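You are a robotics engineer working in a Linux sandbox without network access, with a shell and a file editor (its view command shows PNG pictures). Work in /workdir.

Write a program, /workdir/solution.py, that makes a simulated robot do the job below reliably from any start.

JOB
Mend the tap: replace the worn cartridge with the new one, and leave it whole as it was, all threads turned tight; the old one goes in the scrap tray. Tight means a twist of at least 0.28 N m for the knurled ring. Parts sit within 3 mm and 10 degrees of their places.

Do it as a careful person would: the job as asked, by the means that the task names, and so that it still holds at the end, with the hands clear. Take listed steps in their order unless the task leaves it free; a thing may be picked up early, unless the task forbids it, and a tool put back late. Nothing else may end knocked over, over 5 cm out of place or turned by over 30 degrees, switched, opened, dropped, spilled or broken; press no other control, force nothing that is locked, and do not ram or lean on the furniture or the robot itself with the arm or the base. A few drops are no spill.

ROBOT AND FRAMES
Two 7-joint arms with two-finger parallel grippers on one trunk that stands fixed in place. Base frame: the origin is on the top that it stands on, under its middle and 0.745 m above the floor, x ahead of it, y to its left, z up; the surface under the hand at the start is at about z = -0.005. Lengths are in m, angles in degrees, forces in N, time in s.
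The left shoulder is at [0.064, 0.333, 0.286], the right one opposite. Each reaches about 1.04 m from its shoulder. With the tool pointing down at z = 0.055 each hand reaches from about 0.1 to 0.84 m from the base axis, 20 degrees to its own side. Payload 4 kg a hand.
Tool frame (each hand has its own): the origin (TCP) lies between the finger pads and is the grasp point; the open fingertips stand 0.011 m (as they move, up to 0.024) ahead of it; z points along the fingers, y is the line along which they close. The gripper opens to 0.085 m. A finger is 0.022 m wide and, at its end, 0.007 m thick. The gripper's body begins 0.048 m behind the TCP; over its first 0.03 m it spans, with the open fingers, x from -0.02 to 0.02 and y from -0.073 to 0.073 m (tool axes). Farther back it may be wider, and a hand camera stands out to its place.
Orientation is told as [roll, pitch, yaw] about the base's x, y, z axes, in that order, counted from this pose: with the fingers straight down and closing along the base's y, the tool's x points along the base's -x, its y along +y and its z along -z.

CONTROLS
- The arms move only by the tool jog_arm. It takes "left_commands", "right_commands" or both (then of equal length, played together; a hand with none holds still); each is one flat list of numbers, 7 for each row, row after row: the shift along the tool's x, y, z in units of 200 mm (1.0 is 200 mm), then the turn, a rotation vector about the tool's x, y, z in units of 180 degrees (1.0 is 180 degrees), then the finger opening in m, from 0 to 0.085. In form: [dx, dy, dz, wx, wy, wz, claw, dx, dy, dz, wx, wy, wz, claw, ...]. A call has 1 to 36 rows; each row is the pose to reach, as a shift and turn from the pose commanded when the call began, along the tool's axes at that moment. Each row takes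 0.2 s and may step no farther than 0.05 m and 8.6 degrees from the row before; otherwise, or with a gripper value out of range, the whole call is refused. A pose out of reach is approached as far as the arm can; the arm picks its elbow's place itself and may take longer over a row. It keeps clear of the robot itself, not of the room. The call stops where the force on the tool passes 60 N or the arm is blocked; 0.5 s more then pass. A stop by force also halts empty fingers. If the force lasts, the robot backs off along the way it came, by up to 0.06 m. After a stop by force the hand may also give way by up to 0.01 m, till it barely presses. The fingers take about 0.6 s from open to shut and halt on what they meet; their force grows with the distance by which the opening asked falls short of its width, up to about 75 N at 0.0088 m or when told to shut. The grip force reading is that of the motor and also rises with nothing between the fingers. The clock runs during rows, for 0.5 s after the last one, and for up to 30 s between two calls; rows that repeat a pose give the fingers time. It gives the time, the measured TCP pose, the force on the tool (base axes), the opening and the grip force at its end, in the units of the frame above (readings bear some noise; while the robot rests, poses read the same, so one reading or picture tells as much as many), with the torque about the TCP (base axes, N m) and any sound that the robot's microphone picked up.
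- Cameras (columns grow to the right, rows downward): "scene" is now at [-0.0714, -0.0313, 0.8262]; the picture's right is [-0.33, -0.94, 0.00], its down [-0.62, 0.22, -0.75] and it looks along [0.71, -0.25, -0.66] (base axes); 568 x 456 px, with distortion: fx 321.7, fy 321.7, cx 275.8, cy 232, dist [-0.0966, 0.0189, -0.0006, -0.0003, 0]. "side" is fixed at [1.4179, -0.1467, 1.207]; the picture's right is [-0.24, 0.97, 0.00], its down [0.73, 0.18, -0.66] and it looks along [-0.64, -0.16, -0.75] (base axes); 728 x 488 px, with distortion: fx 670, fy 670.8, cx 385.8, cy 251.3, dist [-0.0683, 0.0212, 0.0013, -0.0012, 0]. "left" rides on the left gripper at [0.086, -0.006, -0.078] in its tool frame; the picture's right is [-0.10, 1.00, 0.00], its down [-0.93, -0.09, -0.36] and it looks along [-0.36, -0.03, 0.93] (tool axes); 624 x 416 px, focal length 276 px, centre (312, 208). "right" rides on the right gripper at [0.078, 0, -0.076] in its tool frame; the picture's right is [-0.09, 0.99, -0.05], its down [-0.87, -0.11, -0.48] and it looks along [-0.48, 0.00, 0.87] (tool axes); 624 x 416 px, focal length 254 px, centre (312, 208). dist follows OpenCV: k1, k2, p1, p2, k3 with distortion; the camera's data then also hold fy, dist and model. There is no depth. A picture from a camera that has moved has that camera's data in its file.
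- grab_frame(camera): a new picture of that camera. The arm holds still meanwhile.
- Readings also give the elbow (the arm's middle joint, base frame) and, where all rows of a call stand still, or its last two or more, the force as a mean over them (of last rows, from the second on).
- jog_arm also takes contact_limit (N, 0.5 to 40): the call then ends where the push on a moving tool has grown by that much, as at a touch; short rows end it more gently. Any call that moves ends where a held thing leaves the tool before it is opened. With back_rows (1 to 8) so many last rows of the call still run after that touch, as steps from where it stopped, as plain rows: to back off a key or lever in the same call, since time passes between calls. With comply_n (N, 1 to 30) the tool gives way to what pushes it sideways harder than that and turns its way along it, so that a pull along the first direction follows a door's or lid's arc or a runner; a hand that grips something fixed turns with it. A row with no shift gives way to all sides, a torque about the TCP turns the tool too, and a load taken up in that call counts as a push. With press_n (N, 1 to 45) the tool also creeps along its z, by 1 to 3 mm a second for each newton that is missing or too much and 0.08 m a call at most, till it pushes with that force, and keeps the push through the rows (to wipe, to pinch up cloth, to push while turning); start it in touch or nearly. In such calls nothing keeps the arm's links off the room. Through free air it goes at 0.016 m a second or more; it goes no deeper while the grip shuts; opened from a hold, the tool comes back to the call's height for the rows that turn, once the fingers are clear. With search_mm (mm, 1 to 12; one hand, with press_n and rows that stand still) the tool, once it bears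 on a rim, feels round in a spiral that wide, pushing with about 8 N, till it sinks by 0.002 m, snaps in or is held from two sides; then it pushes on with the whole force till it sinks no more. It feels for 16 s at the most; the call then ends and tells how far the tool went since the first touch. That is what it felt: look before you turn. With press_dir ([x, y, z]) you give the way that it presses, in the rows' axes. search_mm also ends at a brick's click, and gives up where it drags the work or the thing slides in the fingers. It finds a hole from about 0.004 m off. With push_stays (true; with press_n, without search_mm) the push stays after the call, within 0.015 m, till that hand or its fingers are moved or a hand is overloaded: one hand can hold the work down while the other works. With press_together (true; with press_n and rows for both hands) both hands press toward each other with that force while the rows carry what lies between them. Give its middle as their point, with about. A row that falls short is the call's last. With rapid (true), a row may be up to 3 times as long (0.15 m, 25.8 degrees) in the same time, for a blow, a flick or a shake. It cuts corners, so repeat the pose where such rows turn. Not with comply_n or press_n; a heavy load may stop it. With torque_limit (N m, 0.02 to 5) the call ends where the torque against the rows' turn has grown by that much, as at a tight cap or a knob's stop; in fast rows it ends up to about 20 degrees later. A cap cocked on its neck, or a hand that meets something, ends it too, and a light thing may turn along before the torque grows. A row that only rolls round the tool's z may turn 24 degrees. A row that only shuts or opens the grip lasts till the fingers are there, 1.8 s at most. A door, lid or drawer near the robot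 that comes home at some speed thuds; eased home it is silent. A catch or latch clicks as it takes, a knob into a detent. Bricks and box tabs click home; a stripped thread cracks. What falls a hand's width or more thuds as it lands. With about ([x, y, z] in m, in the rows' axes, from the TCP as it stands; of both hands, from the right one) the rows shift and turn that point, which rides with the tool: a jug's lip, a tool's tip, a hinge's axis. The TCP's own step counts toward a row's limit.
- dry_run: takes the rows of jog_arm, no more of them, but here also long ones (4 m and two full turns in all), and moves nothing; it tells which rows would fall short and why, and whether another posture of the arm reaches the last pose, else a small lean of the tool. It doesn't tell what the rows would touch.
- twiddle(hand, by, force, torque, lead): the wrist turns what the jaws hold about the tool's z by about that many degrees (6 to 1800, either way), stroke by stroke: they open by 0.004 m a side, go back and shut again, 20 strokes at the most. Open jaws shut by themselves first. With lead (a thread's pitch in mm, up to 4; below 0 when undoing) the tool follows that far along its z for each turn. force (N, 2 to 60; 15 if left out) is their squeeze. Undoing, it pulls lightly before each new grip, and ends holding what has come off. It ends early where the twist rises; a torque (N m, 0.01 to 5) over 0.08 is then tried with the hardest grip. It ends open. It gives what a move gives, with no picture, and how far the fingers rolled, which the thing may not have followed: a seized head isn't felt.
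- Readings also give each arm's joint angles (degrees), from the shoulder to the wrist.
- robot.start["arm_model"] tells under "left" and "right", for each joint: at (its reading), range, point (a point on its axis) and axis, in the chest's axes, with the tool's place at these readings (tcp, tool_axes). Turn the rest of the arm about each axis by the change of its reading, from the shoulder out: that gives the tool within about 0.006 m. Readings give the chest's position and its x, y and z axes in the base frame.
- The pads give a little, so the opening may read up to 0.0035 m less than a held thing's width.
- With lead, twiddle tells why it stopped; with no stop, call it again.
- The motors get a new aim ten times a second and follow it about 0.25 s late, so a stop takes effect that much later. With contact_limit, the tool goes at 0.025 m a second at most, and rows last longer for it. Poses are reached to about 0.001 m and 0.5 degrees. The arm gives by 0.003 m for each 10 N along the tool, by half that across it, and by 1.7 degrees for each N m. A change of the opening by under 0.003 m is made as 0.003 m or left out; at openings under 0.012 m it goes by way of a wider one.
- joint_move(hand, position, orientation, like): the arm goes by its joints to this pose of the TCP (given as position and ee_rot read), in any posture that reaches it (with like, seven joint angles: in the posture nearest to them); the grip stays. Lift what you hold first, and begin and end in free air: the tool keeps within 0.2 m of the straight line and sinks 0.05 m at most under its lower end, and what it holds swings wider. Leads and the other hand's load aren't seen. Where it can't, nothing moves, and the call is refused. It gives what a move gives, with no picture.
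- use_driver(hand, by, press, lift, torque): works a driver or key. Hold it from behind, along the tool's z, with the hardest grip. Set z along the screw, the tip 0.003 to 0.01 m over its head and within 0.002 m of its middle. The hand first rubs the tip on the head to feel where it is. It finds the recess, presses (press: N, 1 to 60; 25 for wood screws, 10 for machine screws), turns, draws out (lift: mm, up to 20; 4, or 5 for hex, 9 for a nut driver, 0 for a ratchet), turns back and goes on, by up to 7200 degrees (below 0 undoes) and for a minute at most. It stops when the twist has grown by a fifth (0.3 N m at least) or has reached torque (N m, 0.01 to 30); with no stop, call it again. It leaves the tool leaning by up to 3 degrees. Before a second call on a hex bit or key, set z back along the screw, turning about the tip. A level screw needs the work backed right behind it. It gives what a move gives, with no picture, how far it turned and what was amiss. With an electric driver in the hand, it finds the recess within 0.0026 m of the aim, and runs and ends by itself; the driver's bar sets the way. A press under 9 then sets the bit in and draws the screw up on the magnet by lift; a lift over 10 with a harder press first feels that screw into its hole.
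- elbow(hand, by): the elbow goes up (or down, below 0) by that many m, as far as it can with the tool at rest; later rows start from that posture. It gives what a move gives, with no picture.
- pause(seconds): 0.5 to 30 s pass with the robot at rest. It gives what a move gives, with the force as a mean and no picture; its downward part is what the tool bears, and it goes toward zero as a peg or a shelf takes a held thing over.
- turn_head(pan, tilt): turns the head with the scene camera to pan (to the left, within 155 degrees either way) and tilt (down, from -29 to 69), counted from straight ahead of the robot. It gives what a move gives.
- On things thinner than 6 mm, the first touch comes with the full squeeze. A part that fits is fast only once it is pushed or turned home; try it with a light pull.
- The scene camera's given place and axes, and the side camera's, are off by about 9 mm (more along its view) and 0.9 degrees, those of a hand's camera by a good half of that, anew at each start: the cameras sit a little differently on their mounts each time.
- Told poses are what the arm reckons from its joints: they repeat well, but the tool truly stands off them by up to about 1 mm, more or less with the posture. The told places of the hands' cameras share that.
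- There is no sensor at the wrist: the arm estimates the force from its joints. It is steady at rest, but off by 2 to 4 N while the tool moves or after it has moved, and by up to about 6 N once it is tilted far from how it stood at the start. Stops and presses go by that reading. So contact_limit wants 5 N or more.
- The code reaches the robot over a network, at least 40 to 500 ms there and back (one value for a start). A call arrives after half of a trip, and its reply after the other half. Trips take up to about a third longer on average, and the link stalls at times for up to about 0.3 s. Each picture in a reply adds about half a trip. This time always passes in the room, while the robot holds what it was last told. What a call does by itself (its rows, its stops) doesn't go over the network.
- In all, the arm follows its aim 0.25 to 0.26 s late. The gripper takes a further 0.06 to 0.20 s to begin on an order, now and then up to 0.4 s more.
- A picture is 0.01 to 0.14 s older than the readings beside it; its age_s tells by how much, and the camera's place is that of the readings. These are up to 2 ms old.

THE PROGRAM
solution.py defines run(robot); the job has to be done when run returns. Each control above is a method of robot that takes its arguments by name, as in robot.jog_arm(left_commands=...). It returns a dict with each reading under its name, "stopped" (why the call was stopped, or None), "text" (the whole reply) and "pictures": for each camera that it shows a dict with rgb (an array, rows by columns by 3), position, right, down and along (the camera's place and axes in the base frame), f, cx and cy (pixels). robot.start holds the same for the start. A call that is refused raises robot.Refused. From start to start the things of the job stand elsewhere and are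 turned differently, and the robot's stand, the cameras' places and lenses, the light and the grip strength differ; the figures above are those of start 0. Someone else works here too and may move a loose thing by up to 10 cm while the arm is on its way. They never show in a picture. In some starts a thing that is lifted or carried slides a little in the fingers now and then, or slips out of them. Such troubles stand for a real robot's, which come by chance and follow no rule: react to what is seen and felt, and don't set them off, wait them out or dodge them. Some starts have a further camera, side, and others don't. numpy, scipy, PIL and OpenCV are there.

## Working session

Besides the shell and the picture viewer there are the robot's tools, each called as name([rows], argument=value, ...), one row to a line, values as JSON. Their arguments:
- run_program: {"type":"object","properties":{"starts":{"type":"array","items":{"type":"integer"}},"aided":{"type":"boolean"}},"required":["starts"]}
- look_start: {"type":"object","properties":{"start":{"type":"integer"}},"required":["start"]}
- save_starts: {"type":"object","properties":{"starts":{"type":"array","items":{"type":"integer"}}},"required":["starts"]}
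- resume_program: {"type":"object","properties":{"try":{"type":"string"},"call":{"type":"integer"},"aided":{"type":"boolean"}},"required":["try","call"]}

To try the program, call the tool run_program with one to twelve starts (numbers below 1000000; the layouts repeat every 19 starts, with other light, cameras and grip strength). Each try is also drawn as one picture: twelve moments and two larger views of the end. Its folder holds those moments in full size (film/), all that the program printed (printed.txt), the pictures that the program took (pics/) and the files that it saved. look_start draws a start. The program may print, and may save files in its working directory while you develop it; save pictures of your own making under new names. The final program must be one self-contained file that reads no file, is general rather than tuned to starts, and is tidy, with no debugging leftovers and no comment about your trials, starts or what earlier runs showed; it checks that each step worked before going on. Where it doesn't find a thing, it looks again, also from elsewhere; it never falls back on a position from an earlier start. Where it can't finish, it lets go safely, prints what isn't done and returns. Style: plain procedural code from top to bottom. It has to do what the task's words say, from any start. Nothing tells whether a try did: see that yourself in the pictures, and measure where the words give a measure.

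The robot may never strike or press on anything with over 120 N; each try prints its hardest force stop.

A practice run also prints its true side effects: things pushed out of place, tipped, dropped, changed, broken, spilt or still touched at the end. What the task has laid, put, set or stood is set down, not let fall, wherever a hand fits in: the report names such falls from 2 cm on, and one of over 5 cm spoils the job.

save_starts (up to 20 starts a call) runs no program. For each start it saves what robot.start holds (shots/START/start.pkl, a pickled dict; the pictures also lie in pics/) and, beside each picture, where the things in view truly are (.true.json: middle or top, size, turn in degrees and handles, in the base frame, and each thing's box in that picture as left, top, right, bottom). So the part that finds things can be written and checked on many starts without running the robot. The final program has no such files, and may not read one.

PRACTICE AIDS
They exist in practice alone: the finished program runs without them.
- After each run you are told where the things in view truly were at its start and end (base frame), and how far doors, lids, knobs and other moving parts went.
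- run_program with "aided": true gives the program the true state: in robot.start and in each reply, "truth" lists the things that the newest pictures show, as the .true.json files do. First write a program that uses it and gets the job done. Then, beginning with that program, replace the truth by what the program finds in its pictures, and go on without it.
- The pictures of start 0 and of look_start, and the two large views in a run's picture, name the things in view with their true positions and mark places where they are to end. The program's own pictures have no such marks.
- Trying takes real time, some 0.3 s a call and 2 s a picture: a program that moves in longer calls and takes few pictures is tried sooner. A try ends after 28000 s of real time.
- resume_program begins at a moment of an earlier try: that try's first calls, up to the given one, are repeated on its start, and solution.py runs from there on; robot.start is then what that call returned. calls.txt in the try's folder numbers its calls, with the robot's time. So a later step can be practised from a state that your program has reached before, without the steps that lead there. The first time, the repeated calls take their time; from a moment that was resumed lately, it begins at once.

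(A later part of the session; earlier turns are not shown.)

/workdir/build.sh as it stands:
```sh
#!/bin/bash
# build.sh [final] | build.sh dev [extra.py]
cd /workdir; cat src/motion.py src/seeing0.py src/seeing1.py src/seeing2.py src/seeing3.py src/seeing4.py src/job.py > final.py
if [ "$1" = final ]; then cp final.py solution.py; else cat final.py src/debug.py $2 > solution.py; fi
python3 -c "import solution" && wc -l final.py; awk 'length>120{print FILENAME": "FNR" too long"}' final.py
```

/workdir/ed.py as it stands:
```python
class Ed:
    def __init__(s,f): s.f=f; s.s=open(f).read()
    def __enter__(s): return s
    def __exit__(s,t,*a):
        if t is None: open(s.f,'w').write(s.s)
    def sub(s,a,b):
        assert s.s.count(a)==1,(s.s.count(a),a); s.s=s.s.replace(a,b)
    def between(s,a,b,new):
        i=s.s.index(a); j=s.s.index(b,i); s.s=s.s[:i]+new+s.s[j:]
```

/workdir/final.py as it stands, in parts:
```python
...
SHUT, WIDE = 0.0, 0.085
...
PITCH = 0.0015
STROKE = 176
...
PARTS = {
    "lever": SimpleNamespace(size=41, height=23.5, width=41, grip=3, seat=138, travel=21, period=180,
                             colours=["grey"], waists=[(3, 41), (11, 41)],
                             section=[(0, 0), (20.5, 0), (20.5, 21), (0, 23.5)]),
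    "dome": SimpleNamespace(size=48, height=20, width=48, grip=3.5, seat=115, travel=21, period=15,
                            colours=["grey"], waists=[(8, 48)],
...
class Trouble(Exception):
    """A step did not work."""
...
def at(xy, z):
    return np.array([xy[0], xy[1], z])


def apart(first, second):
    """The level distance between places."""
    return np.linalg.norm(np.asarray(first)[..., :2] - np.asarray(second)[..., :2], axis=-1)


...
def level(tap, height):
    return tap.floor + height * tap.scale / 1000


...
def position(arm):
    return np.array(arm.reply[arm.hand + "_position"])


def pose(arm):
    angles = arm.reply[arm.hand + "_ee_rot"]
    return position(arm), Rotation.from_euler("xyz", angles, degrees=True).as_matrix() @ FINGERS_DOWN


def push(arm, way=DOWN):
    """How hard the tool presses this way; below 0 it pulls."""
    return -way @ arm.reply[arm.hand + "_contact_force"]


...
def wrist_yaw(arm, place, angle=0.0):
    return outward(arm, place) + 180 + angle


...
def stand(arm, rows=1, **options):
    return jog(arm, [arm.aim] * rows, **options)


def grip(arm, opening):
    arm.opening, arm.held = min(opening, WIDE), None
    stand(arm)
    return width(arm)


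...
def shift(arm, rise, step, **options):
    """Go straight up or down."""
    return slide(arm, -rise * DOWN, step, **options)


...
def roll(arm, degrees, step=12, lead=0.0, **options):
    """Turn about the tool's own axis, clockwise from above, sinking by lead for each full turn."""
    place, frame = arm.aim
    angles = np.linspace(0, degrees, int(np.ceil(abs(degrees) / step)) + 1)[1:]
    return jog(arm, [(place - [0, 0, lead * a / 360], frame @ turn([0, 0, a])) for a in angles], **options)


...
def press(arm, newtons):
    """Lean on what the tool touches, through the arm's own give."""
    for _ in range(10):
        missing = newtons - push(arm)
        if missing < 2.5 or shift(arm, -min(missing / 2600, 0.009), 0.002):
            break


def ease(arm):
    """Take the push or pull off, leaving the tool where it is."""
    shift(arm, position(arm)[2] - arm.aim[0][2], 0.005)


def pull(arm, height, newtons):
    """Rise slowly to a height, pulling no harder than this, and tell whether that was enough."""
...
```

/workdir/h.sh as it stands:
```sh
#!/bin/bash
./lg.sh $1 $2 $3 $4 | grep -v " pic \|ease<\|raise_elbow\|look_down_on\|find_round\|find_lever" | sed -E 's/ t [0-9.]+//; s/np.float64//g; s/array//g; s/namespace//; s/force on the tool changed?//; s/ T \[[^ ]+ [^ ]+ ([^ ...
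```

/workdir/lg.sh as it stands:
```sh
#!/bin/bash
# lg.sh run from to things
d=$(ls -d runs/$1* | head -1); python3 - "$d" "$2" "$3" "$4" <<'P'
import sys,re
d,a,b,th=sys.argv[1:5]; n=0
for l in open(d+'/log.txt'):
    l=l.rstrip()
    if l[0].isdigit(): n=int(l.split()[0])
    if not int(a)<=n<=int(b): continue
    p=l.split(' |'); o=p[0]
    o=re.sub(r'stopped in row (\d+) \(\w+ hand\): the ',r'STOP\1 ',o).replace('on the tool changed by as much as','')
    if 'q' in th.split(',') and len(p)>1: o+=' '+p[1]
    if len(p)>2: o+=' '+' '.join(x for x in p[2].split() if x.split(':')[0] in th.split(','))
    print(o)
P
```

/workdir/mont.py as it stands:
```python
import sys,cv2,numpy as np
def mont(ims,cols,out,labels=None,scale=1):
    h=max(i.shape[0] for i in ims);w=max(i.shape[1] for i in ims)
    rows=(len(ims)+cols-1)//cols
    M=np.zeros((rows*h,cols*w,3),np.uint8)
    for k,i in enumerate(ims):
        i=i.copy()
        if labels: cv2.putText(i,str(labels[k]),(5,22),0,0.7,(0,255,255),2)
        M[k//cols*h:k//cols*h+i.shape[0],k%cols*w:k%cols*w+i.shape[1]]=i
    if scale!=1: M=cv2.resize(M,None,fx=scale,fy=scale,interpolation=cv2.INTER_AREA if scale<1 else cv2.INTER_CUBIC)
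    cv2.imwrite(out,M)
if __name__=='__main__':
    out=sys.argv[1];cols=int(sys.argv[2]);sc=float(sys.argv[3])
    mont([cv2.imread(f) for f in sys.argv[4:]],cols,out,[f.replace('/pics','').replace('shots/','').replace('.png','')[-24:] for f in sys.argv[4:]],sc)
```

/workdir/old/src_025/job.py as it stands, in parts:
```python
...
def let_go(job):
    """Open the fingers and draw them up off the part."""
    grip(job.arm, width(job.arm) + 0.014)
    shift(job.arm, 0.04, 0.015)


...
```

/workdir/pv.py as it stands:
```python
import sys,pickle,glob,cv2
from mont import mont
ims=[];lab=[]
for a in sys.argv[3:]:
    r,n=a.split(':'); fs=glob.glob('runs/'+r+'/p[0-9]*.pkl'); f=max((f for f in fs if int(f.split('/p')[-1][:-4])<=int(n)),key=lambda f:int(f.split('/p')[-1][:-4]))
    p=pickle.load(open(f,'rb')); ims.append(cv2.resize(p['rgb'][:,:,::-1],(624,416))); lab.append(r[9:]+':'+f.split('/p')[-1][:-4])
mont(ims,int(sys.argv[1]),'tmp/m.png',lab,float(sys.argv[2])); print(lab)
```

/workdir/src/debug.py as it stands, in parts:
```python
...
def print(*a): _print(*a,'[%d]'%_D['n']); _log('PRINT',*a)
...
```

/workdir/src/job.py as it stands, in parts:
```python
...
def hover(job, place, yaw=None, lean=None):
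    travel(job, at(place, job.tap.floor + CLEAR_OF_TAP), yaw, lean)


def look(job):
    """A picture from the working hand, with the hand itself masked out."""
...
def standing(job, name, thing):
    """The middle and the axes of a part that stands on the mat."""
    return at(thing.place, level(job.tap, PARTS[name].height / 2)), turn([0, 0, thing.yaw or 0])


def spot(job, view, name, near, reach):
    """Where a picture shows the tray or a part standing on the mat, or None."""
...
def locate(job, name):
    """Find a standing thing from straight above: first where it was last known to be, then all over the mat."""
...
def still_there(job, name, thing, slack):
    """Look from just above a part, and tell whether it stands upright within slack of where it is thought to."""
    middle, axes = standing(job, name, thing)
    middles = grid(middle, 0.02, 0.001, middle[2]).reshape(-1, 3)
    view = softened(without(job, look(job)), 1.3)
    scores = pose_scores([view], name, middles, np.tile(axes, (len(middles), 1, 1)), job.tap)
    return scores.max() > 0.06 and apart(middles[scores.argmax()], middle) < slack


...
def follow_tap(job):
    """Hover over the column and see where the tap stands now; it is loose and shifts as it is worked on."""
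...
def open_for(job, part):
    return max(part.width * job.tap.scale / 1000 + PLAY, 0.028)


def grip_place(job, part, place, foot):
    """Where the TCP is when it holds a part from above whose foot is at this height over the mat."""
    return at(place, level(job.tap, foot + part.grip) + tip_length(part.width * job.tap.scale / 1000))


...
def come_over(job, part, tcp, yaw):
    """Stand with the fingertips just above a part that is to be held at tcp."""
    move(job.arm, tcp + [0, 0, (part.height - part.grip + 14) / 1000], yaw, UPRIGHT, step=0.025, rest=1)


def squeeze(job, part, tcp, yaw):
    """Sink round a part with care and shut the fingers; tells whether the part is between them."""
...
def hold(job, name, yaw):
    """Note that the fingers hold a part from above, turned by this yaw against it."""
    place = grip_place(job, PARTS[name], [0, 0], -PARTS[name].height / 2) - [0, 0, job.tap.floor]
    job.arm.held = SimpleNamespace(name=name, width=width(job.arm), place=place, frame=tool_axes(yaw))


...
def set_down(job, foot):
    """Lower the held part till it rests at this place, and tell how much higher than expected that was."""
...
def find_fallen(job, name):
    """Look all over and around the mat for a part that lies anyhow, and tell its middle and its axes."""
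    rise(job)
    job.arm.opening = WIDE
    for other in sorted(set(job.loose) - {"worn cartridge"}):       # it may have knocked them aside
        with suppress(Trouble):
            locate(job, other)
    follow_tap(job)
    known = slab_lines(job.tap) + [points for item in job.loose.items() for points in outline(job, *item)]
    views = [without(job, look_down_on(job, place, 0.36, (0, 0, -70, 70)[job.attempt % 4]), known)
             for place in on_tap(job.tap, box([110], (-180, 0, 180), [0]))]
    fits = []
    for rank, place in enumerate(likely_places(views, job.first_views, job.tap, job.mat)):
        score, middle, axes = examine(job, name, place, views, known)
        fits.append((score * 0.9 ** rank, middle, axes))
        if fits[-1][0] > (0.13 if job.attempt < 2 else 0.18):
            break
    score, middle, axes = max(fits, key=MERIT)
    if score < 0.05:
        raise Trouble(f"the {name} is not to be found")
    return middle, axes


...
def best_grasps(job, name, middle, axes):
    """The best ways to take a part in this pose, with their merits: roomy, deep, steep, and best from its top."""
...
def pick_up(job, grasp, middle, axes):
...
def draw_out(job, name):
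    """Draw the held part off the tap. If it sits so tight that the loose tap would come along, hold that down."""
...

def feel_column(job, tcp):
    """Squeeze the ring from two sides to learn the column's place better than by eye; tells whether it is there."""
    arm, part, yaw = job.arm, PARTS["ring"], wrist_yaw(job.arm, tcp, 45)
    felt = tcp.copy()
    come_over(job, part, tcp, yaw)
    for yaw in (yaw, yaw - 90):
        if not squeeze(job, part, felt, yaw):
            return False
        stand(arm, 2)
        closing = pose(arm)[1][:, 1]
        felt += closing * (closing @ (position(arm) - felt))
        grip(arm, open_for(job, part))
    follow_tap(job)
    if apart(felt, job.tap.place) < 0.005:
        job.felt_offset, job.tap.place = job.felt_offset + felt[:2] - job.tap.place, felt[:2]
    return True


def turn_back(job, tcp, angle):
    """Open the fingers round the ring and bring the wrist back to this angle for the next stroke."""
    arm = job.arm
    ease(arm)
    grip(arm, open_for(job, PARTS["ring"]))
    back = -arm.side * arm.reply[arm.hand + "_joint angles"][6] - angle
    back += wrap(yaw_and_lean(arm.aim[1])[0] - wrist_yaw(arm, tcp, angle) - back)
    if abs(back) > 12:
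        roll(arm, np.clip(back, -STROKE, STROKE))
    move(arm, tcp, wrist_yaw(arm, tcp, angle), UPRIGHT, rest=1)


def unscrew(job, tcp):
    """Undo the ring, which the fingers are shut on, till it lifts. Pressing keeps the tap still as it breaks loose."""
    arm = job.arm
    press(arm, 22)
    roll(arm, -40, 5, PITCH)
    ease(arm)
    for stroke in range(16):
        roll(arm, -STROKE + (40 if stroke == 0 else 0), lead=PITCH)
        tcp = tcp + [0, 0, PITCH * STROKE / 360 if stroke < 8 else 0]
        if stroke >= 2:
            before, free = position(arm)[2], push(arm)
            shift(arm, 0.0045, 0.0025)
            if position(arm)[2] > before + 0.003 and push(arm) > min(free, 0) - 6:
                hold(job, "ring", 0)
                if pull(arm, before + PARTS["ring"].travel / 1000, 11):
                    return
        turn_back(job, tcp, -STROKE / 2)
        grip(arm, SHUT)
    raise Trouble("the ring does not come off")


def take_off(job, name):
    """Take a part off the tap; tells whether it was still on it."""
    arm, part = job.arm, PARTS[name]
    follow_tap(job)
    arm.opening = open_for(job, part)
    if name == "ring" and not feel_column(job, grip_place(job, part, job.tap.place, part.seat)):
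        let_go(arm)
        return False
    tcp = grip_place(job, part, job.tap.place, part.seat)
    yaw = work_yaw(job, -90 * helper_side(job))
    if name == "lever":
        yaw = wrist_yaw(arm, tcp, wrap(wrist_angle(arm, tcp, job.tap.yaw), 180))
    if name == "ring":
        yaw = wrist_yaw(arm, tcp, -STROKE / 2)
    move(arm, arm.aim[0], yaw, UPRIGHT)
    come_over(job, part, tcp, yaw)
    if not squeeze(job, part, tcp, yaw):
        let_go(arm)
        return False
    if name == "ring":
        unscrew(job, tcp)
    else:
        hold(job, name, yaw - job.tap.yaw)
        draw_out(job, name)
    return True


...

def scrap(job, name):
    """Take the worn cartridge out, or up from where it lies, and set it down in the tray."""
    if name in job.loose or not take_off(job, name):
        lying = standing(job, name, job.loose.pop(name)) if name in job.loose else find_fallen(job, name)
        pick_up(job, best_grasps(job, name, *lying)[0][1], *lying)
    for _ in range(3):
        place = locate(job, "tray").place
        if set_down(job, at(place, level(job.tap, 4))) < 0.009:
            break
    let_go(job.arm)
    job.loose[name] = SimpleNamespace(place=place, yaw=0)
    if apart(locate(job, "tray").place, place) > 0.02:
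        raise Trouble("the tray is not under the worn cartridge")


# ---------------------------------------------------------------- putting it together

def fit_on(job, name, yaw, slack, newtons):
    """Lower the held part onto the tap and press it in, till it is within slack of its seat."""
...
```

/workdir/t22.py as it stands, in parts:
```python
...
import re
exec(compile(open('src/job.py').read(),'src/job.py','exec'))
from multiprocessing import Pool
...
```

```bash
cd /workdir && ./h.sh 031_start95 490 506 leve 170 | grep -v "^## grip"; ./h.sh 030_start38 142 154 leve 170| grep -v "^## grip"; python3 pv.py 2 1 031_start95:497 030_start38:147
```

```text
## sound off 0.7
491 slide<check_seat<put_on [608.4 -398.1 191.1] [0.6 0.1 153.7] F [-0.5 0.7 0.4] T-0.16 w 28.9 leve:494,-533,17/47/0
## STAGE put the lever on 491 snap
492 move<rise<fetch [608.8 -397.4 226.5] [0.6 0.1 153.7] F [0.3 0.0 0.0] T-0.06 w 28.9 leve:494,-533,17/47/0
## spot ('lever', (place=([ 0.4707, -0.5102]), yaw=(-44.1085)))
495 move<travel<hover [471.6 -510.1 226.5] [-0.2 0.1 136.1] F [-1.8 0.6 0.5] T0.04 w 85.3 leve:494,-533,17/47/0
496 move<come_over<fetch [470.8 -510.0 61.7] [-0.2 0.1 136.1] F [0.9 -0.2 1.3] T-0.12 w 71.1 leve:500,-477,17/54/0
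## still_there ('lever', np.False_)
498 move<rise<fetch [471.1 -509.9 226.8] [-0.2 0.2 136.2] F [0.3 0.2 0.6] T-0.18 w 71.1 leve:500,-477,17/54/0
## spot ('lever', (place=([ 0.4736, -0.4576]), yaw=(-36.5081)))
## spot ('lever', (place=([ 0.4738, -0.4575]), yaw=(-36.0084)))
503 move<travel<hover [474.3 -457.3 226.7] [0.2 0.1 144.0] F [-1.9 -0.1 0.2] T-0.11 w 85.3 leve:500,-477,17/54/0
504 move<come_over<fetch [474.0 -457.8 61.6] [0.2 0.1 144.0] F [-1.1 -0.4 1.5] T-0.05 w 71.1 leve:500,-477,17/54/0
## still_there ('lever', np.True_)
506 grip<fetch<put_on [474.1 -457.7 61.9] [0.2 0.1 144.1] F [-1.1 -0.4 1.5] T-0.05 w 55.1 leve:500,-477,17/54/0
142 move<rise<fetch [447.1 -608.3 227.1] [-0.1 0.0 142.6] F [0.8 1.7 -1.4] T-0.21 w 55.9   leve:497,-536,17/46/0
## spot ('lever', (place=([ 0.4739, -0.5143]), yaw=(-43.2255)))
145 move<travel<hover [474.4 -514.5 226.7] [0.2 -0.1 136.7] F [0.7 2.3 -0.6] T-0.14 w 84.7   leve:497,-536,17/46/0
146 move<come_over<fetch [473.4 -513.7 61.1] [0.2 -0.1 136.7] F [1.5 1.8 -0.8] T0.11 w 70.8   leve:574,-573,17/51/0
## still_there ('lever', np.False_)
148 move<rise<fetch [474.3 -514.1 227.4] [0.2 0.0 136.8] F [3.2 -0.6 -2.3] T-0.18 w 70.8   leve:582,-576,17/51/0
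## spot ('lever', None)
## spot ('lever', (place=([ 0.5564, -0.5555]), yaw=(-38.6870)))
## spot ('lever', (place=([ 0.5566, -0.5563]), yaw=(-38.4938)))
['95:497', '38:147']
```

View /workdir/tmp/m.png

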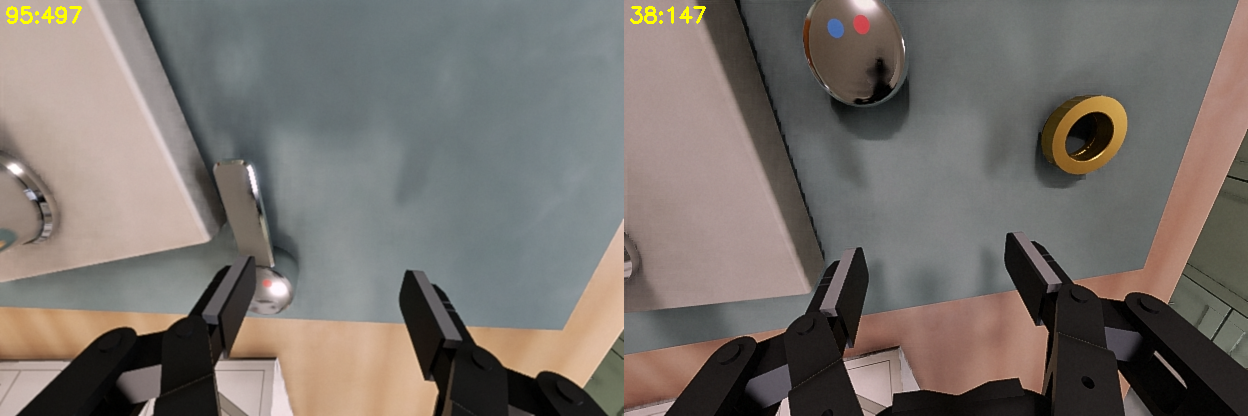

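```bash
cd /workdir && python3 - <<'E'
from ed import Ed
with Ed('src/job.py') as e:
    e.sub('scores.max() > 0.06 and','scores.max() > 0.035 and')
    e.between('def feel_column(','def turn_back(','''def feel_column(job, tcp):
    """Squeeze the ring from two sides to learn the column's place better than by eye."""
    arm, part, yaw = job.arm, PARTS["ring"], wrist_yaw(job.arm, tcp, 45)
    felt = tcp.copy()
    come_over(job, part, tcp, yaw)
    for yaw in (yaw, yaw - 90):
        if not squeeze(job, part, felt, yaw):
            raise Trouble("the fingers missed the ring")
        stand(arm, 2)
        closing = pose(arm)[1][:, 1]
        felt += closing * (closing @ (position(arm) - felt))
        grip(arm, open_for(job, part))
    follow_tap(job)
    if apart(felt, job.tap.place) < 0.005:
        job.felt_offset, job.tap.place = felt[:2] - job.tap.place, felt[:2]


''')
    e.between('def unscrew(','def take_off(','''def lifts_off(job):
    """Try the ring with a light pull, and draw it off the tap if it is free."""
    arm = job.arm
    before, free = position(arm)[2], push(arm)
    shift(arm, 0.0045, 0.0025)
    if position(arm)[2] > before + 0.003 and push(arm) > min(free, 0) - 6:
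        hold(job, "ring", 0)
        return pull(arm, before + PARTS["ring"].travel / 1000, 11)
    ease(arm)
    return False


def unscrew(job, tcp):
    """Undo the ring, which the fingers are shut on, till it lifts. Pressing keeps the tap still as it breaks loose."""
    arm = job.arm
    press(arm, 22)
    roll(arm, -40, 5, PITCH)
    ease(arm)
    for stroke in range(16):
        if lifts_off(job):
            return
        if stroke:
            turn_back(job, tcp + [0, 0, PITCH * STROKE / 360 * min(stroke, 8)], -STROKE / 2)
            grip(arm, SHUT)
        roll(arm, -STROKE if stroke else 40 - STROKE, lead=PITCH)
    raise Trouble("the ring does not come off")


''')
    e.sub('''    if name == "ring" and not feel_column(job, grip_place(job, part, job.tap.place, part.seat)):
        let_go(arm)
        return False
''','''    if name == "ring" and not job.felt_offset.any():
        feel_column(job, grip_place(job, part, job.tap.place, part.seat))
''')
    e.sub('''    if name == "ring":
        unscrew(job, tcp)
    else:
        hold(job, name, yaw - job.tap.yaw)
        draw_out(job, name)
''','''    if name != "ring":
        hold(job, name, yaw - job.tap.yaw)
        draw_out(job, name)
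    elif not lifts_off(job):
        unscrew(job, tcp)
''')
    e.between('def scrap(','''

# ---------------------------------------------------------------- putting''','''def over_tray(job, place):
    """Hover over a place and tell whether the tray is still there."""
    hover(job, place, wrist_yaw(job.arm, place))
    tray = spot(job, look(job), "tray", place, 0.15)
    return tray is not None and apart(tray.place, place) < 0.015


def scrap(job, name):
    """Take the worn cartridge out, or up from where it lies, and set it down in the tray."""
    place = locate(job, "tray").place
    if name in job.loose or not take_off(job, name):
        lying = standing(job, name, job.loose.pop(name)) if name in job.loose else find_fallen(job, name)
        pick_up(job, best_grasps(job, name, *lying)[0][1], *lying)
    for tried in range(3):
        if tried or not over_tray(job, place):
            place = locate(job, "tray").place
        if set_down(job, at(place, level(job.tap, 4))) < 0.009:
            break
    let_go(job.arm)
    job.loose[name] = SimpleNamespace(place=place, yaw=0)
    if apart(locate(job, "tray").place, place) > 0.025:
        raise Trouble("the tray is not under the worn cartridge")
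''')
E
grep -h "^## examine" runs/031_start92/log.txt | sed -E 's/np.float64//g; s/array//g' | awk '{print $5,$6,$7,$8,$9}' | paste - - - | cut -c1-150
cat > t28.py <<'E'
import glob,re,sys
import numpy as np
K={'lever':'leve','dome':'chro','ring':'knur','worn cartridge':'worn','new cartridge':'new'}
R={}
for d in sorted(sum([glob.glob('runs/'+a+'*') for a in sys.argv[1:]],[])):
    last={}
    for l in open(d+'/log.txt'):
        for k,p in re.findall(r'(\w+):(-?\d+,-?\d+,-?\d+)/',l): last[k]=np.array(p.split(','),float)/1000
        if l.startswith('## examine'):
            n,s,m,_,_=eval(l[11:],{'np':np,'array':np.array}); R.setdefault((n,np.linalg.norm(m-last[K[n]])<0.045),[]).append(float(s))
for k in sorted(R): print(k,sorted(R[k])[:12] if k[1] else sorted(R[k])[-12:])
E
python3 t28.py 030 031
```

```text
(0.08), ([0.5459, 0.0167, 0.0314]), ([	(0.05), ([0.4588, 0.4742, 0.0325]), ([	(0.03), ([0.5277, 0.1238, 0.0325]), ([
(-0.04), ([0.3409, 0.4867, 0.0137]), ([-0.9603,	(-0.05), ([0.3288, 0.4179, 0.0141]), ([	(-0.03), ([0.3041, 0.4299, 0.013 ]),
(-0.09), ([0.8504, 0.0976, 0.0419]), ([-0.6224,	(-0.1), ([0.8117, 0.2284, 0.02 ]),	(0.06), ([0.4601, 0.476 , 0.0323]),
(-0.07), ([0.3283, 0.4171, 0.0109]), ([	(-0.06), ([0.3038, 0.429 , 0.0113]),	(-0.05), ([0.3414, 0.4865, 0.0141]), ([-0.9674,
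(-0.09), ([0.7504, 0.2279, 0.0383]), ([-0.116	(0.07), ([0.5454, 0.0153, 0.0315]), ([	(-0.12), ([0.8015, 0.1578, 0.0308]), ([
(0.03), ([0.3092, 0.474 , 0.0109]),	(-0.05), ([0.3407, 0.4864, 0.0138]), ([-0.96	(-0.08), ([0.3008, 0.4281, 0.0177]), ([-0.4204,
(0.08), ([0.5468, 0.0172, 0.0319]), ([	(0.02), ([0.5421, 0.1164, 0.0125]), ([	(0.05), ([0.4578, 0.4745, 0.0323]), ([
(-0.04), ([0.342 , 0.4859, 0.0171]),	(-0.09), ([0.3284, 0.4176, 0.0128]), ([	(-0.06), ([0.3038, 0.4302, 0.0137]), ([-0.3413,
(0.08), ([0.5477, 0.0184, 0.0318]), ([	(0.02), ([0.5275, 0.123 , 0.0324]),	(0.05), ([0.4578, 0.4711, 0.0346]), ([
(-0.05), ([0.3407, 0.4866, 0.0142]), ([-0.9608,	(-0.15), ([0.3304, 0.4183, 0.016 ]),	(-0.03), ([0.3006, 0.4272, 0.0144]), ([-0.4403,
('dome', np.False_) [0.03, 0.03, 0.04, 0.05, 0.05, 0.05, 0.05, 0.05, 0.05, 0.05, 0.06, 0.06]
('dome', np.True_) [0.16, 0.17, 0.2, 0.28, 0.29, 0.3, 0.3, 0.3, 0.31, 0.31, 0.31, 0.33]
('lever', np.False_) [0.07, 0.08, 0.08, 0.08, 0.1, 0.1, 0.1, 0.11, 0.13, 0.13, 0.19, 0.2]
('lever', np.True_) [0.08, 0.1, 0.12, 0.12, 0.15, 0.17, 0.18, 0.19, 0.19, 0.2, 0.22, 0.22]
('ring', np.False_) [0.05, 0.05, 0.05, 0.05, 0.05, 0.06, 0.06, 0.07, 0.07, 0.07, 0.07, 0.08]
('ring', np.True_) [0.33, 0.43, 0.53]
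('worn cartridge', np.False_) [0.05, 0.05, 0.05, 0.05, 0.06, 0.06, 0.06, 0.07, 0.07, 0.08, 0.08, 0.08]
('worn cartridge', np.True_) [0.01]
```

```bash
cd /workdir && sed -i 's/    if score < 0.05:/    if score < 0.085:/' src/job.py && cat > mkres.py <<'E'
import pickle,sys,numpy as np
run,k,end=sys.argv[1],int(sys.argv[2]),int(sys.argv[3]); st=pickle.load(open(f'runs/{run}/state{k}.pkl','rb'))
if len(sys.argv)>4: exec(sys.argv[4])
open('tmp/res.py','w').write('\n_RESUME=(%d,%r,%d)\n'%(k,pickle.dumps(st),end))
E
python3 mkres.py 031_start90 3 5 "st['felt_offset']=np.array([1e-5,0]); st['first_views']=[]" && ./build.sh dev tmp/res.py; ls -la solution.py; sed -n 128,133p runs/031_start90/calls.txt | cut -c1-100
```

```text
1839 final.py
-rw-r--r-- 1 agent agent 654775 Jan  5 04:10 solution.py
128 278.8 s jog_arm
129 283.6 s jog_arm
130 285.5 s jog_arm
131 286.6 s jog_arm
132 287.9 s jog_arm
133 292.3 s jog_arm
```

resume_program(try="031_start90", call=132, aided=true)

```text
start 90: the program ran to its end; ended at 500 s after 102 calls; force stops 0; side effects: mixer cartridge worn was dropped, not set down; picture: runs/032_start90/film.png
truly, at the start (base frame, m): new cartridge middle [0.609, 0.098, 0.035], turned 101.0 degrees; chrome dome middle [0.496, -0.106, 0.118], turned 70.0 degrees; tap lever middle [0.524, -0.116, 0.143], turned 70.0 degrees; scrap tray top [0.506, 0.113, 0.006], turned -41.0 degrees; scrap tray middle [0.506, 0.113, 0.012], turned -41.0 degrees; tap leaflet middle [0.224, -0.014, 0.129], turned 74.0 degrees; mixer tap middle [0.527, -0.117, 0.055], turned 70.0 degrees
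truly, at the end (base frame, m): new cartridge middle [0.609, 0.097, 0.035], turned 101.0 degrees; knurled ring middle [0.443, -0.352, 0.01], turned 76.0 degrees; chrome dome middle [0.593, -0.3, 0.011], turned -176.0 degrees; tap lever middle [0.462, -0.27, 0.015], turned 70.0 degrees; worn cartridge middle [0.512, 0.103, 0.021], turned 136.0 degrees; scrap tray top [0.507, 0.114, 0.006], turned -41.0 degrees; mixer tap middle [0.525, -0.119, 0.055], turned 69.0 degrees; tap repair board middle [0.531, -0.144, -0.001], turned 77.0 degrees; scrap tray middle [0.507, 0.114, 0.012], turned -41.0 degrees; tap leaflet middle [0.224, -0.014, 0.129], turned 74.0 degrees
Trying to put the worn cartridge in the tray: the worn cartridge slipped out of the fingers. [142]
CRASH 
  File "solution.py", line 1344, in find_fallen
    for rank, place in enumerate(likely_places(views, job.first_views, job.tap, job.mat)):
                                 ~~~~~~~~~~~~~^^^^^^^^^^^^^^^^^^^^^^^^^^^^^^^^^^^^^^^^^^
  File "solution.py", line 1879, in _w
    r=f(*a,**k); _log(name,show(a,r)); return r
  File "solution.py", line 894, in likely_places
    for signs in [now - 1.2 * bustle(earlier, points)] * 3 + [now * ramp(astray, 0.06, 0.02)] * 3:
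                              ~~~~~~^^^^^^^^^^^^^^^^^
  File "solution.py", line 885, in bustle
    return blur(votes[..., 0] / np.maximum(votes[..., 1], 1), 1)
                ~~~~~^^^^^^^^
TypeError: 'int' object is not subscriptable
 [176]
```

```bash
cd /workdir && ./h.sh 032_start90 76 96 knur 150 | tail -18;  ./h.sh 032_start90 134 146 worn 170; python3 mkres.py 031_start90 3 5 "st['felt_offset']=np.array([1e-5,0])
for v in st['first_views']: v.rgb=None; v.cues={'edge':v.cues['edge']}" && python3 - <<'E'
s=open('/workdir/tmp/res.py').read(); d={}; exec(s,d); k,b,e=d['_RESUME']; import lzma,base64,pickle,numpy as np
st=pickle.loads(b)
for v in st['first_views']: v.cues['edge']=np.float32(np.round(v.cues['edge']*8)/8)
z=base64.b85encode(lzma.compress(pickle.dumps(st))); open('/workdir/tmp/res.py','w').write('\nimport lzma,base64\n_RESUME=(%d,lzma.decompress(base64.b85decode(%r)),%d)\n'%(k,z,e))
E
./build.sh dev tmp/res.py; ls -la solution.py
```

```text
78 move<take_off<put_aside [495.8 -105.9 226.5] [-0.2 -0.1 119.3] F [1.1 -0.6 -2.2] T-0.13 w 51.6   knur:494,-108,126/34/22
79 move<come_over<take_off [495.6 -106.9 157.6] [-0.2 -0.1 119.4] F [-0.8 -1.0 -0.5] T0.0 w 51.6   knur:494,-108,126/34/22
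80 slide<creep<touch_down [495.5 -106.8 134.7] [-0.2 -0.1 119.4] F [-0.1 -1.7 0.2] T-0.15 w 51.6   knur:494,-108,126/34/22
81 move<move_exactly<squeeze [495.7 -106.7 135.1] [-0.2 -0.1 119.4] F [-0.1 -1.8 0.2] T-0.14 w 51.6   knur:494,-108,126/34/22
82 grip<squeeze<take_off [493.6 -107.6 135.2] [0.1 0.1 118.9] F [-4.7 -3.3 1.0] T-0.05 w 39.6   knur:494,-108,126/33/21
83 slide<lifts_off<take_off [493.6 -107.7 137.6] [0.1 0.1 118.9] F [-3.1 -2.7 -1.6] T-0.36 w 39.6   knur:495,-108,128/33/21
85 slide<press<unscrew [493.9 -107.3 135.1] [0.1 -0.1 119.0] F [-7.2 -2.5 12.3] T-0.12 w 39.6   knur:495,-107,126/33/21
86 slide<press<unscrew [494.2 -107.1 135.1] [0.2 0.0 118.9] F [-9.1 -3.7 19.5] T-0.13 w 39.6   knur:495,-107,126/33/21
87 slide<press<unscrew [494.3 -107.1 135.0] [0.2 0.0 119.0] F [-9.9 -4.0 21.3] T-0.13 w 39.6   knur:495,-107,126/33/21
88 roll<unscrew<take_off [496.4 -108.6 135.0] [0.1 0.3 158.8] F [-8.0 -7.0 20.5] T-0.19 w 39.6   knur:497,-108,126/73/21
90 slide<lifts_off<unscrew [496.3 -108.5 138.8] [0.3 0.1 159.0] F [1.3 -3.7 -1.8] T-0.05 w 39.6   knur:497,-108,130/73/21
91 slide<pull<lifts_off [495.6 -106.8 164.2] [0.1 0.0 159.1] F [0.1 -1.7 -2.2] T-0.12 w 39.6   knur:496,-106,155/73/21
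## free_place ('ring', ([ 0.4396, -0.3547]))
92 move<rise<travel [495.4 -106.6 226.6] [0.1 -0.1 159.1] F [-0.7 0.3 -1.7] T0.04 w 39.6   knur:496,-106,217/73/21
93 move<travel<hover [439.2 -354.7 226.9] [0.0 0.1 177.8] F [0.3 -0.2 -1.2] T-0.15 w 39.6   knur:439,-354,218/92/21
94 move<set_down<park [439.7 -354.8 54.2] [0.0 0.1 177.8] F [-1.5 -0.4 0.0] T-0.08 w 39.6   knur:440,-354,45/92/21
95 slide<creep<touch_down [439.5 -355.1 24.8] [0.0 0.1 177.8] F [0.9 -0.6 0.6] T0.04 w 39.3 STOP15   knur:440,-354,16/92/21
96 slide<creep<touch_down [439.7 -355.1 24.8] [0.1 0.2 177.8] F [-0.6 -1.0 4.9] T-0.03 w 39.3   knur:440,-354,16/92/21
134 move<release_tap<draw_out [516.5 -48.0 60.0] [-6.1 -31.3 -98.9] F [1.2 0.2 -3.2] T0.18 w 0.0   worn:496,-106,150/73/0
135 move<release_tap<draw_out [547.2 36.7 129.3] [-6.1 -31.4 -98.9] F [-1.1 2.1 -1.7] T0.41 w 0.0   worn:496,-106,150/73/0
136 move<release_tap<draw_out [547.8 36.1 380.7] [-6.0 -31.2 -98.9] F [-1.1 -1.3 -3.2] T0.33 w 0.0   worn:496,-106,150/73/0
137 move<release_tap<draw_out [509.0 362.2 450.4] [-0.1 -0.1 -100.7] F [0.2 0.4 -2.0] T0.2 w 0.0   worn:496,-106,150/73/0
138 slide<swing<release_tap [509.2 361.7 450.2] [-0.2 0.0 -100.7] F [0.1 0.3 -2.1] T0.19 w 0.0   worn:496,-106,150/73/0
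139 swing<release_tap<draw_out [366.3 659.1 449.8] [0.1 -0.2 -132.8] F [-0.7 -0.1 -1.0] T0.3 w 0.0   worn:496,-106,150/73/0
140 swing<release_tap<draw_out [59.6 779.5 450.0] [0.3 -0.2 -89.8] F [-1.1 0.3 -0.8] T0.3 w 0.0   worn:496,-106,150/73/0
141 move<rise<travel [495.3 -106.5 226.9] [-0.1 0.5 72.3] F [0.4 1.3 -2.3] T-0.15 w 21.9   worn:497,-106,199/73/0
142 move<travel<hover [504.5 82.3 226.5] [0.1 -0.1 -157.0] F [-0.4 0.4 -2.4] T0.0 w 8.4   worn:503,82,184/-157/1
## PRINT Trying to put the worn cartridge in the tray: the worn cartridge slipped out of the fingers.
144 grip<get_clear [504.4 82.3 226.4] [0.0 -0.1 -156.9] F [-1.5 -0.2 -0.9] T0.02 w 20.1  {'heard': 'thud'} worn:515,100,22/136/90
## spot ('tray', (place=([0.5075, 0.1151]), yaw=49.3987, sides=([0.0881, 0.1158])))
1839 final.py
-rw-r--r-- 1 agent agent 718027 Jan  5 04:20 solution.py
```

resume_program(try="031_start90", call=132, aided=true)

```text
start 90: the program ran to its end; ended at 452 s after 79 calls; force stops 0; side effects: none; picture: runs/033_start90/film.png
truly, at the start (base frame, m): new cartridge middle [0.609, 0.098, 0.035], turned 101.0 degrees; chrome dome middle [0.496, -0.106, 0.118], turned 70.0 degrees; tap lever middle [0.524, -0.116, 0.143], turned 70.0 degrees; scrap tray top [0.506, 0.113, 0.006], turned -41.0 degrees; scrap tray middle [0.506, 0.113, 0.012], turned -41.0 degrees; tap leaflet middle [0.224, -0.014, 0.129], turned 74.0 degrees; mixer tap middle [0.527, -0.117, 0.055], turned 70.0 degrees
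truly, at the end (base frame, m): new cartridge middle [0.609, 0.097, 0.035], turned 101.0 degrees; knurled ring middle [0.442, -0.35, 0.01], turned 74.0 degrees; chrome dome middle [0.593, -0.3, 0.011], turned -176.0 degrees; tap lever middle [0.462, -0.27, 0.015], turned 70.0 degrees; worn cartridge middle [0.505, 0.114, 0.039], turned -137.0 degrees; scrap tray top [0.506, 0.113, 0.006], turned -41.0 degrees; scrap tray middle [0.506, 0.113, 0.012], turned -41.0 degrees; mixer tap middle [0.526, -0.119, 0.055], turned 70.0 degrees; tap leaflet middle [0.224, -0.014, 0.129], turned 74.0 degrees; tap repair board middle [0.531, -0.144, -0.001], turned 77.0 degrees
```

```bash
cd /workdir && python3 - <<'E'
from ed import Ed
with Ed('src/job.py') as e:
    e.sub('''    shift(arm, 0.0045, 0.0025)
    if position(arm)[2] > before + 0.003 and push(arm) > min(free, 0) - 6:
        hold(job, "ring", 0)
        return pull(arm, before + PARTS["ring"].travel / 1000, 11)
''','''    for lift in (0.0045, 0.002):
        shift(arm, lift, 0.0025)
        if push(arm) < min(free, 0) - 6:
            break
        if position(arm)[2] > before + 0.003:
            hold(job, "ring", 0)
            return pull(arm, before + PARTS["ring"].travel / 1000, 11)
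''')
E
cat > mkres.py <<'E'
import pickle,sys,numpy as np,lzma,base64
run,k,end=sys.argv[1],int(sys.argv[2]),int(sys.argv[3]); st=pickle.load(open(f'runs/{run}/state{k}.pkl','rb'))
if len(sys.argv)>4: exec(sys.argv[4])
for v in st['first_views']: v.rgb=None; v.cues={'edge':np.float32(np.round(v.cues['edge']*8)/8)}
z=base64.b85encode(lzma.compress(pickle.dumps(st))); open('/workdir/tmp/res.py','w').write('\nimport lzma,base64\n_RESUME=(%d,lzma.decompress(base64.b85decode(%r)),%d)\n'%(k,z,end))
E
python3 mkres.py 032_start90 4 5; ./build.sh dev tmp/res.py; wc -l runs/032_start90/calls.txt; grep "^144 " runs/032_start90/log.txt | cut -c1-60; sed -n '199,202p;66,70p' runs/032_start90/calls.txt
```

```text
1842 final.py
234 runs/032_start90/calls.txt
144 grip<get_clear t 438.8 [504.4 82.3 226.4] [0.0 -0.1 -156
66 153.1 s jog_arm
67 157.3 s jog_arm
68 160.0 s jog_arm
69 163.2 s jog_arm
70 164.3 s jog_arm
199 431.9 s jog_arm
200 436.4 s jog_arm
201 437.5 s jog_arm
202 438.8 s jog_arm
```

resume_program(try="032_start90", call=202, aided=true)

```text
start 90: the program ran to its end; ended at 497 s after 30 calls; force stops 0; side effects: mixer cartridge worn was dropped, not set down; picture: runs/034_start90/film.png
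truly, at the start (base frame, m): new cartridge middle [0.609, 0.098, 0.035], turned 101.0 degrees; chrome dome middle [0.496, -0.106, 0.118], turned 70.0 degrees; tap lever middle [0.524, -0.116, 0.143], turned 70.0 degrees; scrap tray top [0.506, 0.113, 0.006], turned -41.0 degrees; scrap tray middle [0.506, 0.113, 0.012], turned -41.0 degrees; tap leaflet middle [0.224, -0.014, 0.129], turned 74.0 degrees; mixer tap middle [0.527, -0.117, 0.055], turned 70.0 degrees
truly, at the end (base frame, m): new cartridge middle [0.609, 0.097, 0.035], turned 101.0 degrees; knurled ring middle [0.443, -0.352, 0.01], turned 76.0 degrees; chrome dome middle [0.593, -0.3, 0.011], turned -176.0 degrees; tap lever middle [0.462, -0.27, 0.015], turned 70.0 degrees; worn cartridge middle [0.514, 0.102, 0.021], turned 140.0 degrees; scrap tray top [0.508, 0.114, 0.006], turned -40.0 degrees; mixer tap middle [0.525, -0.119, 0.055], turned 69.0 degrees; tap repair board middle [0.531, -0.144, -0.001], turned 77.0 degrees; scrap tray middle [0.508, 0.114, 0.012], turned -40.0 degrees; tap leaflet middle [0.224, -0.014, 0.129], turned 74.0 degrees
CRASH 
  File "solution.py", line 1344, in find_fallen
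    for rank, place in enumerate(likely_places(views, job.first_views, job.tap, job.mat)):
                                 ~~~~~~~~~~~~~^^^^^^^^^^^^^^^^^^^^^^^^^^^^^^^^^^^^^^^^^^
  File "solution.py", line 1882, in _w
    r=f(*a,**k); _log(name,show(a,r)); return r
  File "solution.py", line 894, in likely_places
    for signs in [now - 1.2 * bustle(earlier, points)] * 3 + [now * ramp(astray, 0.06, 0.02)] * 3:
                              ~~~~~~^^^^^^^^^^^^^^^^^
  File "solution.py", line 885, in bustle
    return blur(votes[..., 0] / np.maximum(votes[..., 1], 1), 1)
                ~~~~~^^^^^^^^
TypeError: 'int' object is not subscriptable
 [130]
```

```bash
cd /workdir && python3 mkres.py 032_start90 4 5 "st['first_views']=pickle.load(open('runs/031_start90/state3.pkl','rb'))['first_views']"; ./build.sh dev tmp/res.py
```

```text
1842 final.py
```

resume_program(try="032_start90", call=202, aided=true)

```text
start 90: the program ran to its end; ended at 564 s after 61 calls; force stops 0; side effects: mixer cartridge worn was dropped, not set down; picture: runs/035_start90/film.png
truly, at the start (base frame, m): new cartridge middle [0.609, 0.098, 0.035], turned 101.0 degrees; chrome dome middle [0.496, -0.106, 0.118], turned 70.0 degrees; tap lever middle [0.524, -0.116, 0.143], turned 70.0 degrees; scrap tray top [0.506, 0.113, 0.006], turned -41.0 degrees; scrap tray middle [0.506, 0.113, 0.012], turned -41.0 degrees; tap leaflet middle [0.224, -0.014, 0.129], turned 74.0 degrees; mixer tap middle [0.527, -0.117, 0.055], turned 70.0 degrees
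truly, at the end (base frame, m): new cartridge middle [0.609, 0.097, 0.035], turned 101.0 degrees; knurled ring middle [0.443, -0.352, 0.01], turned 76.0 degrees; chrome dome middle [0.593, -0.3, 0.011], turned -176.0 degrees; tap lever middle [0.462, -0.27, 0.015], turned 70.0 degrees; worn cartridge middle [0.506, 0.117, 0.021], turned 137.0 degrees; scrap tray top [0.508, 0.115, 0.006], turned -40.0 degrees; scrap tray middle [0.508, 0.115, 0.012], turned -40.0 degrees; mixer tap middle [0.525, -0.119, 0.055], turned 69.0 degrees; tap leaflet middle [0.224, -0.014, 0.129], turned 74.0 degrees; tap repair board middle [0.531, -0.144, -0.001], turned 77.0 degrees
```

```bash
cd /workdir && ./h.sh 035_start90 128 170 worn 190; cat runs/035_start90/printed.txt; ls runs/035_start90 | grep -v pkl
```

```text
## likely_places [[0.499, 0.095], [0.451, -0.329], [0.547, 0.131], [0.499, 0.167], [0.611, -0.489], [0.599, -0.281]]
## examine ('worn cartridge', (0.26), ([0.5148, 0.1019, 0.0203]), ([0.6727, 0.7399, 0.    ]), ([-0.7399,  0.6727,  0.    ]))
141 move<travel<hover [519.5 107.6 225.9] [0.0 -0.2 -132.3] F [-1.7 -0.8 -0.7] T-0.08 w 84.9   worn:514,102,21/140/90
142 move<move_exactly<pick_up [519.8 107.2 96.2] [0.0 -0.1 -132.3] F [0.5 0.7 -0.8] T-0.15 w 36.3   worn:514,102,21/140/90
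143 move<move_exactly<pick_up [520.2 107.2 95.1] [0.0 -0.1 -132.3] F [-1.2 -0.8 -1.2] T0.02 w 36.3   worn:514,102,21/140/90
144 move<move_exactly<pick_up [520.3 107.2 95.1] [0.0 -0.1 -132.3] F [-1.4 -0.9 -1.3] T0.02 w 36.3   worn:514,102,21/140/90
145 slide<creep<take [519.8 107.8 36.1] [0.0 -0.2 -132.3] F [-0.6 -0.2 -1.1] T-0.1 w 36.3   worn:514,102,21/140/90
146 slide<take<pick_up [519.9 107.9 36.5] [0.0 -0.1 -132.3] F [-0.6 -0.2 -1.1] T-0.1 w 36.3   worn:514,102,21/140/90
147 grip<take<pick_up [519.9 107.9 36.4] [0.0 -0.1 -132.3] F [-0.6 -0.1 -1.0] T-0.1 w 22.8   worn:513,102,21/141/90
148 slide<pick_up<scrap [519.6 107.9 96.8] [0.0 -0.1 -132.3] F [-1.0 0.2 -1.0] T-0.17 w 22.8   worn:513,102,81/141/90
## pick_up w0.022 d9 phi90
149 move<rise<travel [519.0 107.8 227.5] [0.0 0.1 -132.2] F [-0.3 0.8 -1.7] T0.07 w 22.8   worn:513,102,212/141/90
150 move<travel<hover [506.9 114.8 226.9] [0.0 0.0 -134.8] F [0.0 -0.4 -1.7] T0.04 w 22.5   worn:501,110,211/137/90
## spot ('tray', (place=([0.508 , 0.1149]), yaw=50.5993, sides=([0.0886, 0.1158])))
152 move<travel<hover [511.9 120.6 226.8] [0.0 0.0 -134.8] F [-0.2 -1.3 -1.7] T-0.05 w 22.5   worn:506,115,211/137/90
153 move<set_down<scrap [512.8 121.2 58.5] [0.0 0.1 -134.3] F [-2.0 0.0 -0.5] T0.01 w 22.5   worn:507,116,43/137/90
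154 slide<creep<touch_down [513.0 121.1 36.6] [0.0 0.1 -134.3] F [-1.1 -0.3 -0.5] T0.0 w 22.5 STOP13   worn:507,116,21/137/90
155 slide<creep<touch_down [513.1 121.2 36.6] [0.0 0.0 -134.3] F [-1.5 -0.9 2.0] T0.0 w 22.5   worn:507,116,21/137/90
157 grip<let_go<scrap [513.1 121.1 36.5] [0.0 0.1 -134.3] F [-0.9 -0.1 -1.1] T-0.02 w 36.3   worn:506,117,21/137/90
158 slide<let_go<scrap [512.6 120.9 76.7] [0.0 0.2 -134.3] F [-0.8 -1.2 -1.4] T-0.29 w 36.3   worn:506,117,21/137/90
159 move<rise<travel [512.2 120.6 226.9] [0.0 0.1 -134.3] F [-0.5 0.4 -1.1] T-0.11 w 36.3   worn:506,117,21/137/90
## spot ('tray', (place=([0.5086, 0.1157]), yaw=49.7636, sides=([0.0881, 0.1158])))
## END  real 131
calls.txt
film
film.png
log.txt
pics
printed.txt
solution.py
```

```bash
cd /workdir && cat > t29.py <<'E'
import glob,re,sys
import numpy as np
for d in sorted(sum([glob.glob('runs/'+a+'*') for a in sys.argv[1:]],[])):
    try: L=open(d+'/log.txt').read().split('\n')
    except: continue
    prev={}; o=[]
    for l in L:
        if not l[:1].isdigit() or ' pic ' in l or 'hold_tap' in l or 'release_tap' in l: continue
        tcp=np.array(re.search(r'\[([^]]*)\]',l).group(1).split(),float); w=float(re.search(r' w (\S+)',l).group(1)); cur={}
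        for k,p,t in re.findall(r'(\w+):(-?\d+,-?\d+,-?\d+)/\S+?/(\d+)',l):
            p=np.array(p.split(','),float)
            if k in('leve','chro','knur','worn','new'): cur[k]=(tcp,p,w,int(t))
        for k in cur:
            if k in prev:
                t0,p0,w0,a0=prev[k]; t1,p1,w1,a1=cur[k]
                moved=np.linalg.norm(p1-p0)>8; near=np.linalg.norm(t0-p0)<60; dz=(t1-p1)[2]-(t0-p0)[2]
                if moved and near and (abs(dz)>2.2) and a0<15: o.append('%s@%s %s dz%.0f w%.0f>%.0f t%d'%(k,l.split()[0],l.split()[1].split('<')[1][:6],dz,w0,w1,a1))
        prev=cur
    if o: print(d[5:],'; '.join(o)[:330])
E
python3 t29.py 022 023 024 025 031 032 033
```

```text
024_start10 leve@71 rise dz136 w40>6 t16
025_start21 leve@44 rise dz17 w39>39 t16
025_start22 new@237 put_on dz8 w9>9 t1
025_start23 chro@92 travel dz199 w46>36 t1; worn@180 travel dz5 w23>22 t3
025_start30 leve@44 rise dz3 w43>43 t4; leve@45 travel dz-2 w43>43 t1
025_start31 worn@202 draw_o dz4 w24>24 t0; worn@206 travel dz3 w24>24 t1
025_start38 leve@44 rise dz123 w41>3 t144
031_start10 new@245 pick_u dz12 w34>33 t0; new@272 travel dz3 w8>8 t0
031_start23 chro@331 rise dz151 w46>8 t0; chro@376 set_do dz23 w47>27 t0
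031_start31 chro@91 set_do dz-5 w49>49 t0
031_start38 leve@399 travel dz3 w41>41 t4
031_start87 leve@77 rise dz2 w43>43 t4; leve@78 travel dz-2 w43>43 t0; chro@127 travel dz-5 w50>50 t0; worn@246 travel dz3 w25>25 t4; new@273 travel dz4 w9>9 t0
031_start90 knur@130 rise dz78 w39>0 t22
031_start92 chro@94 travel dz-4 w49>49 t0; worn@216 travel dz8 w24>9 t8; worn@218 get_cl dz196 w9>21 t95
031_start94 new@218 rise dz3 w8>8 t0; knur@254 rise dz102 w38>0 t0; chro@411 travel dz-4 w45>45 t0
031_start95 worn@281 travel dz5 w24>24 t3; knur@366 rise dz3 w40>40 t0; chro@463 rise dz8 w48>48 t1
031_start96 leve@380 travel dz3 w40>40 t3; leve@386 creep dz3 w40>40 t6
032_start90 worn@142 travel dz15 w22>8 t1; worn@144 get_cl dz162 w8>20 t90
```

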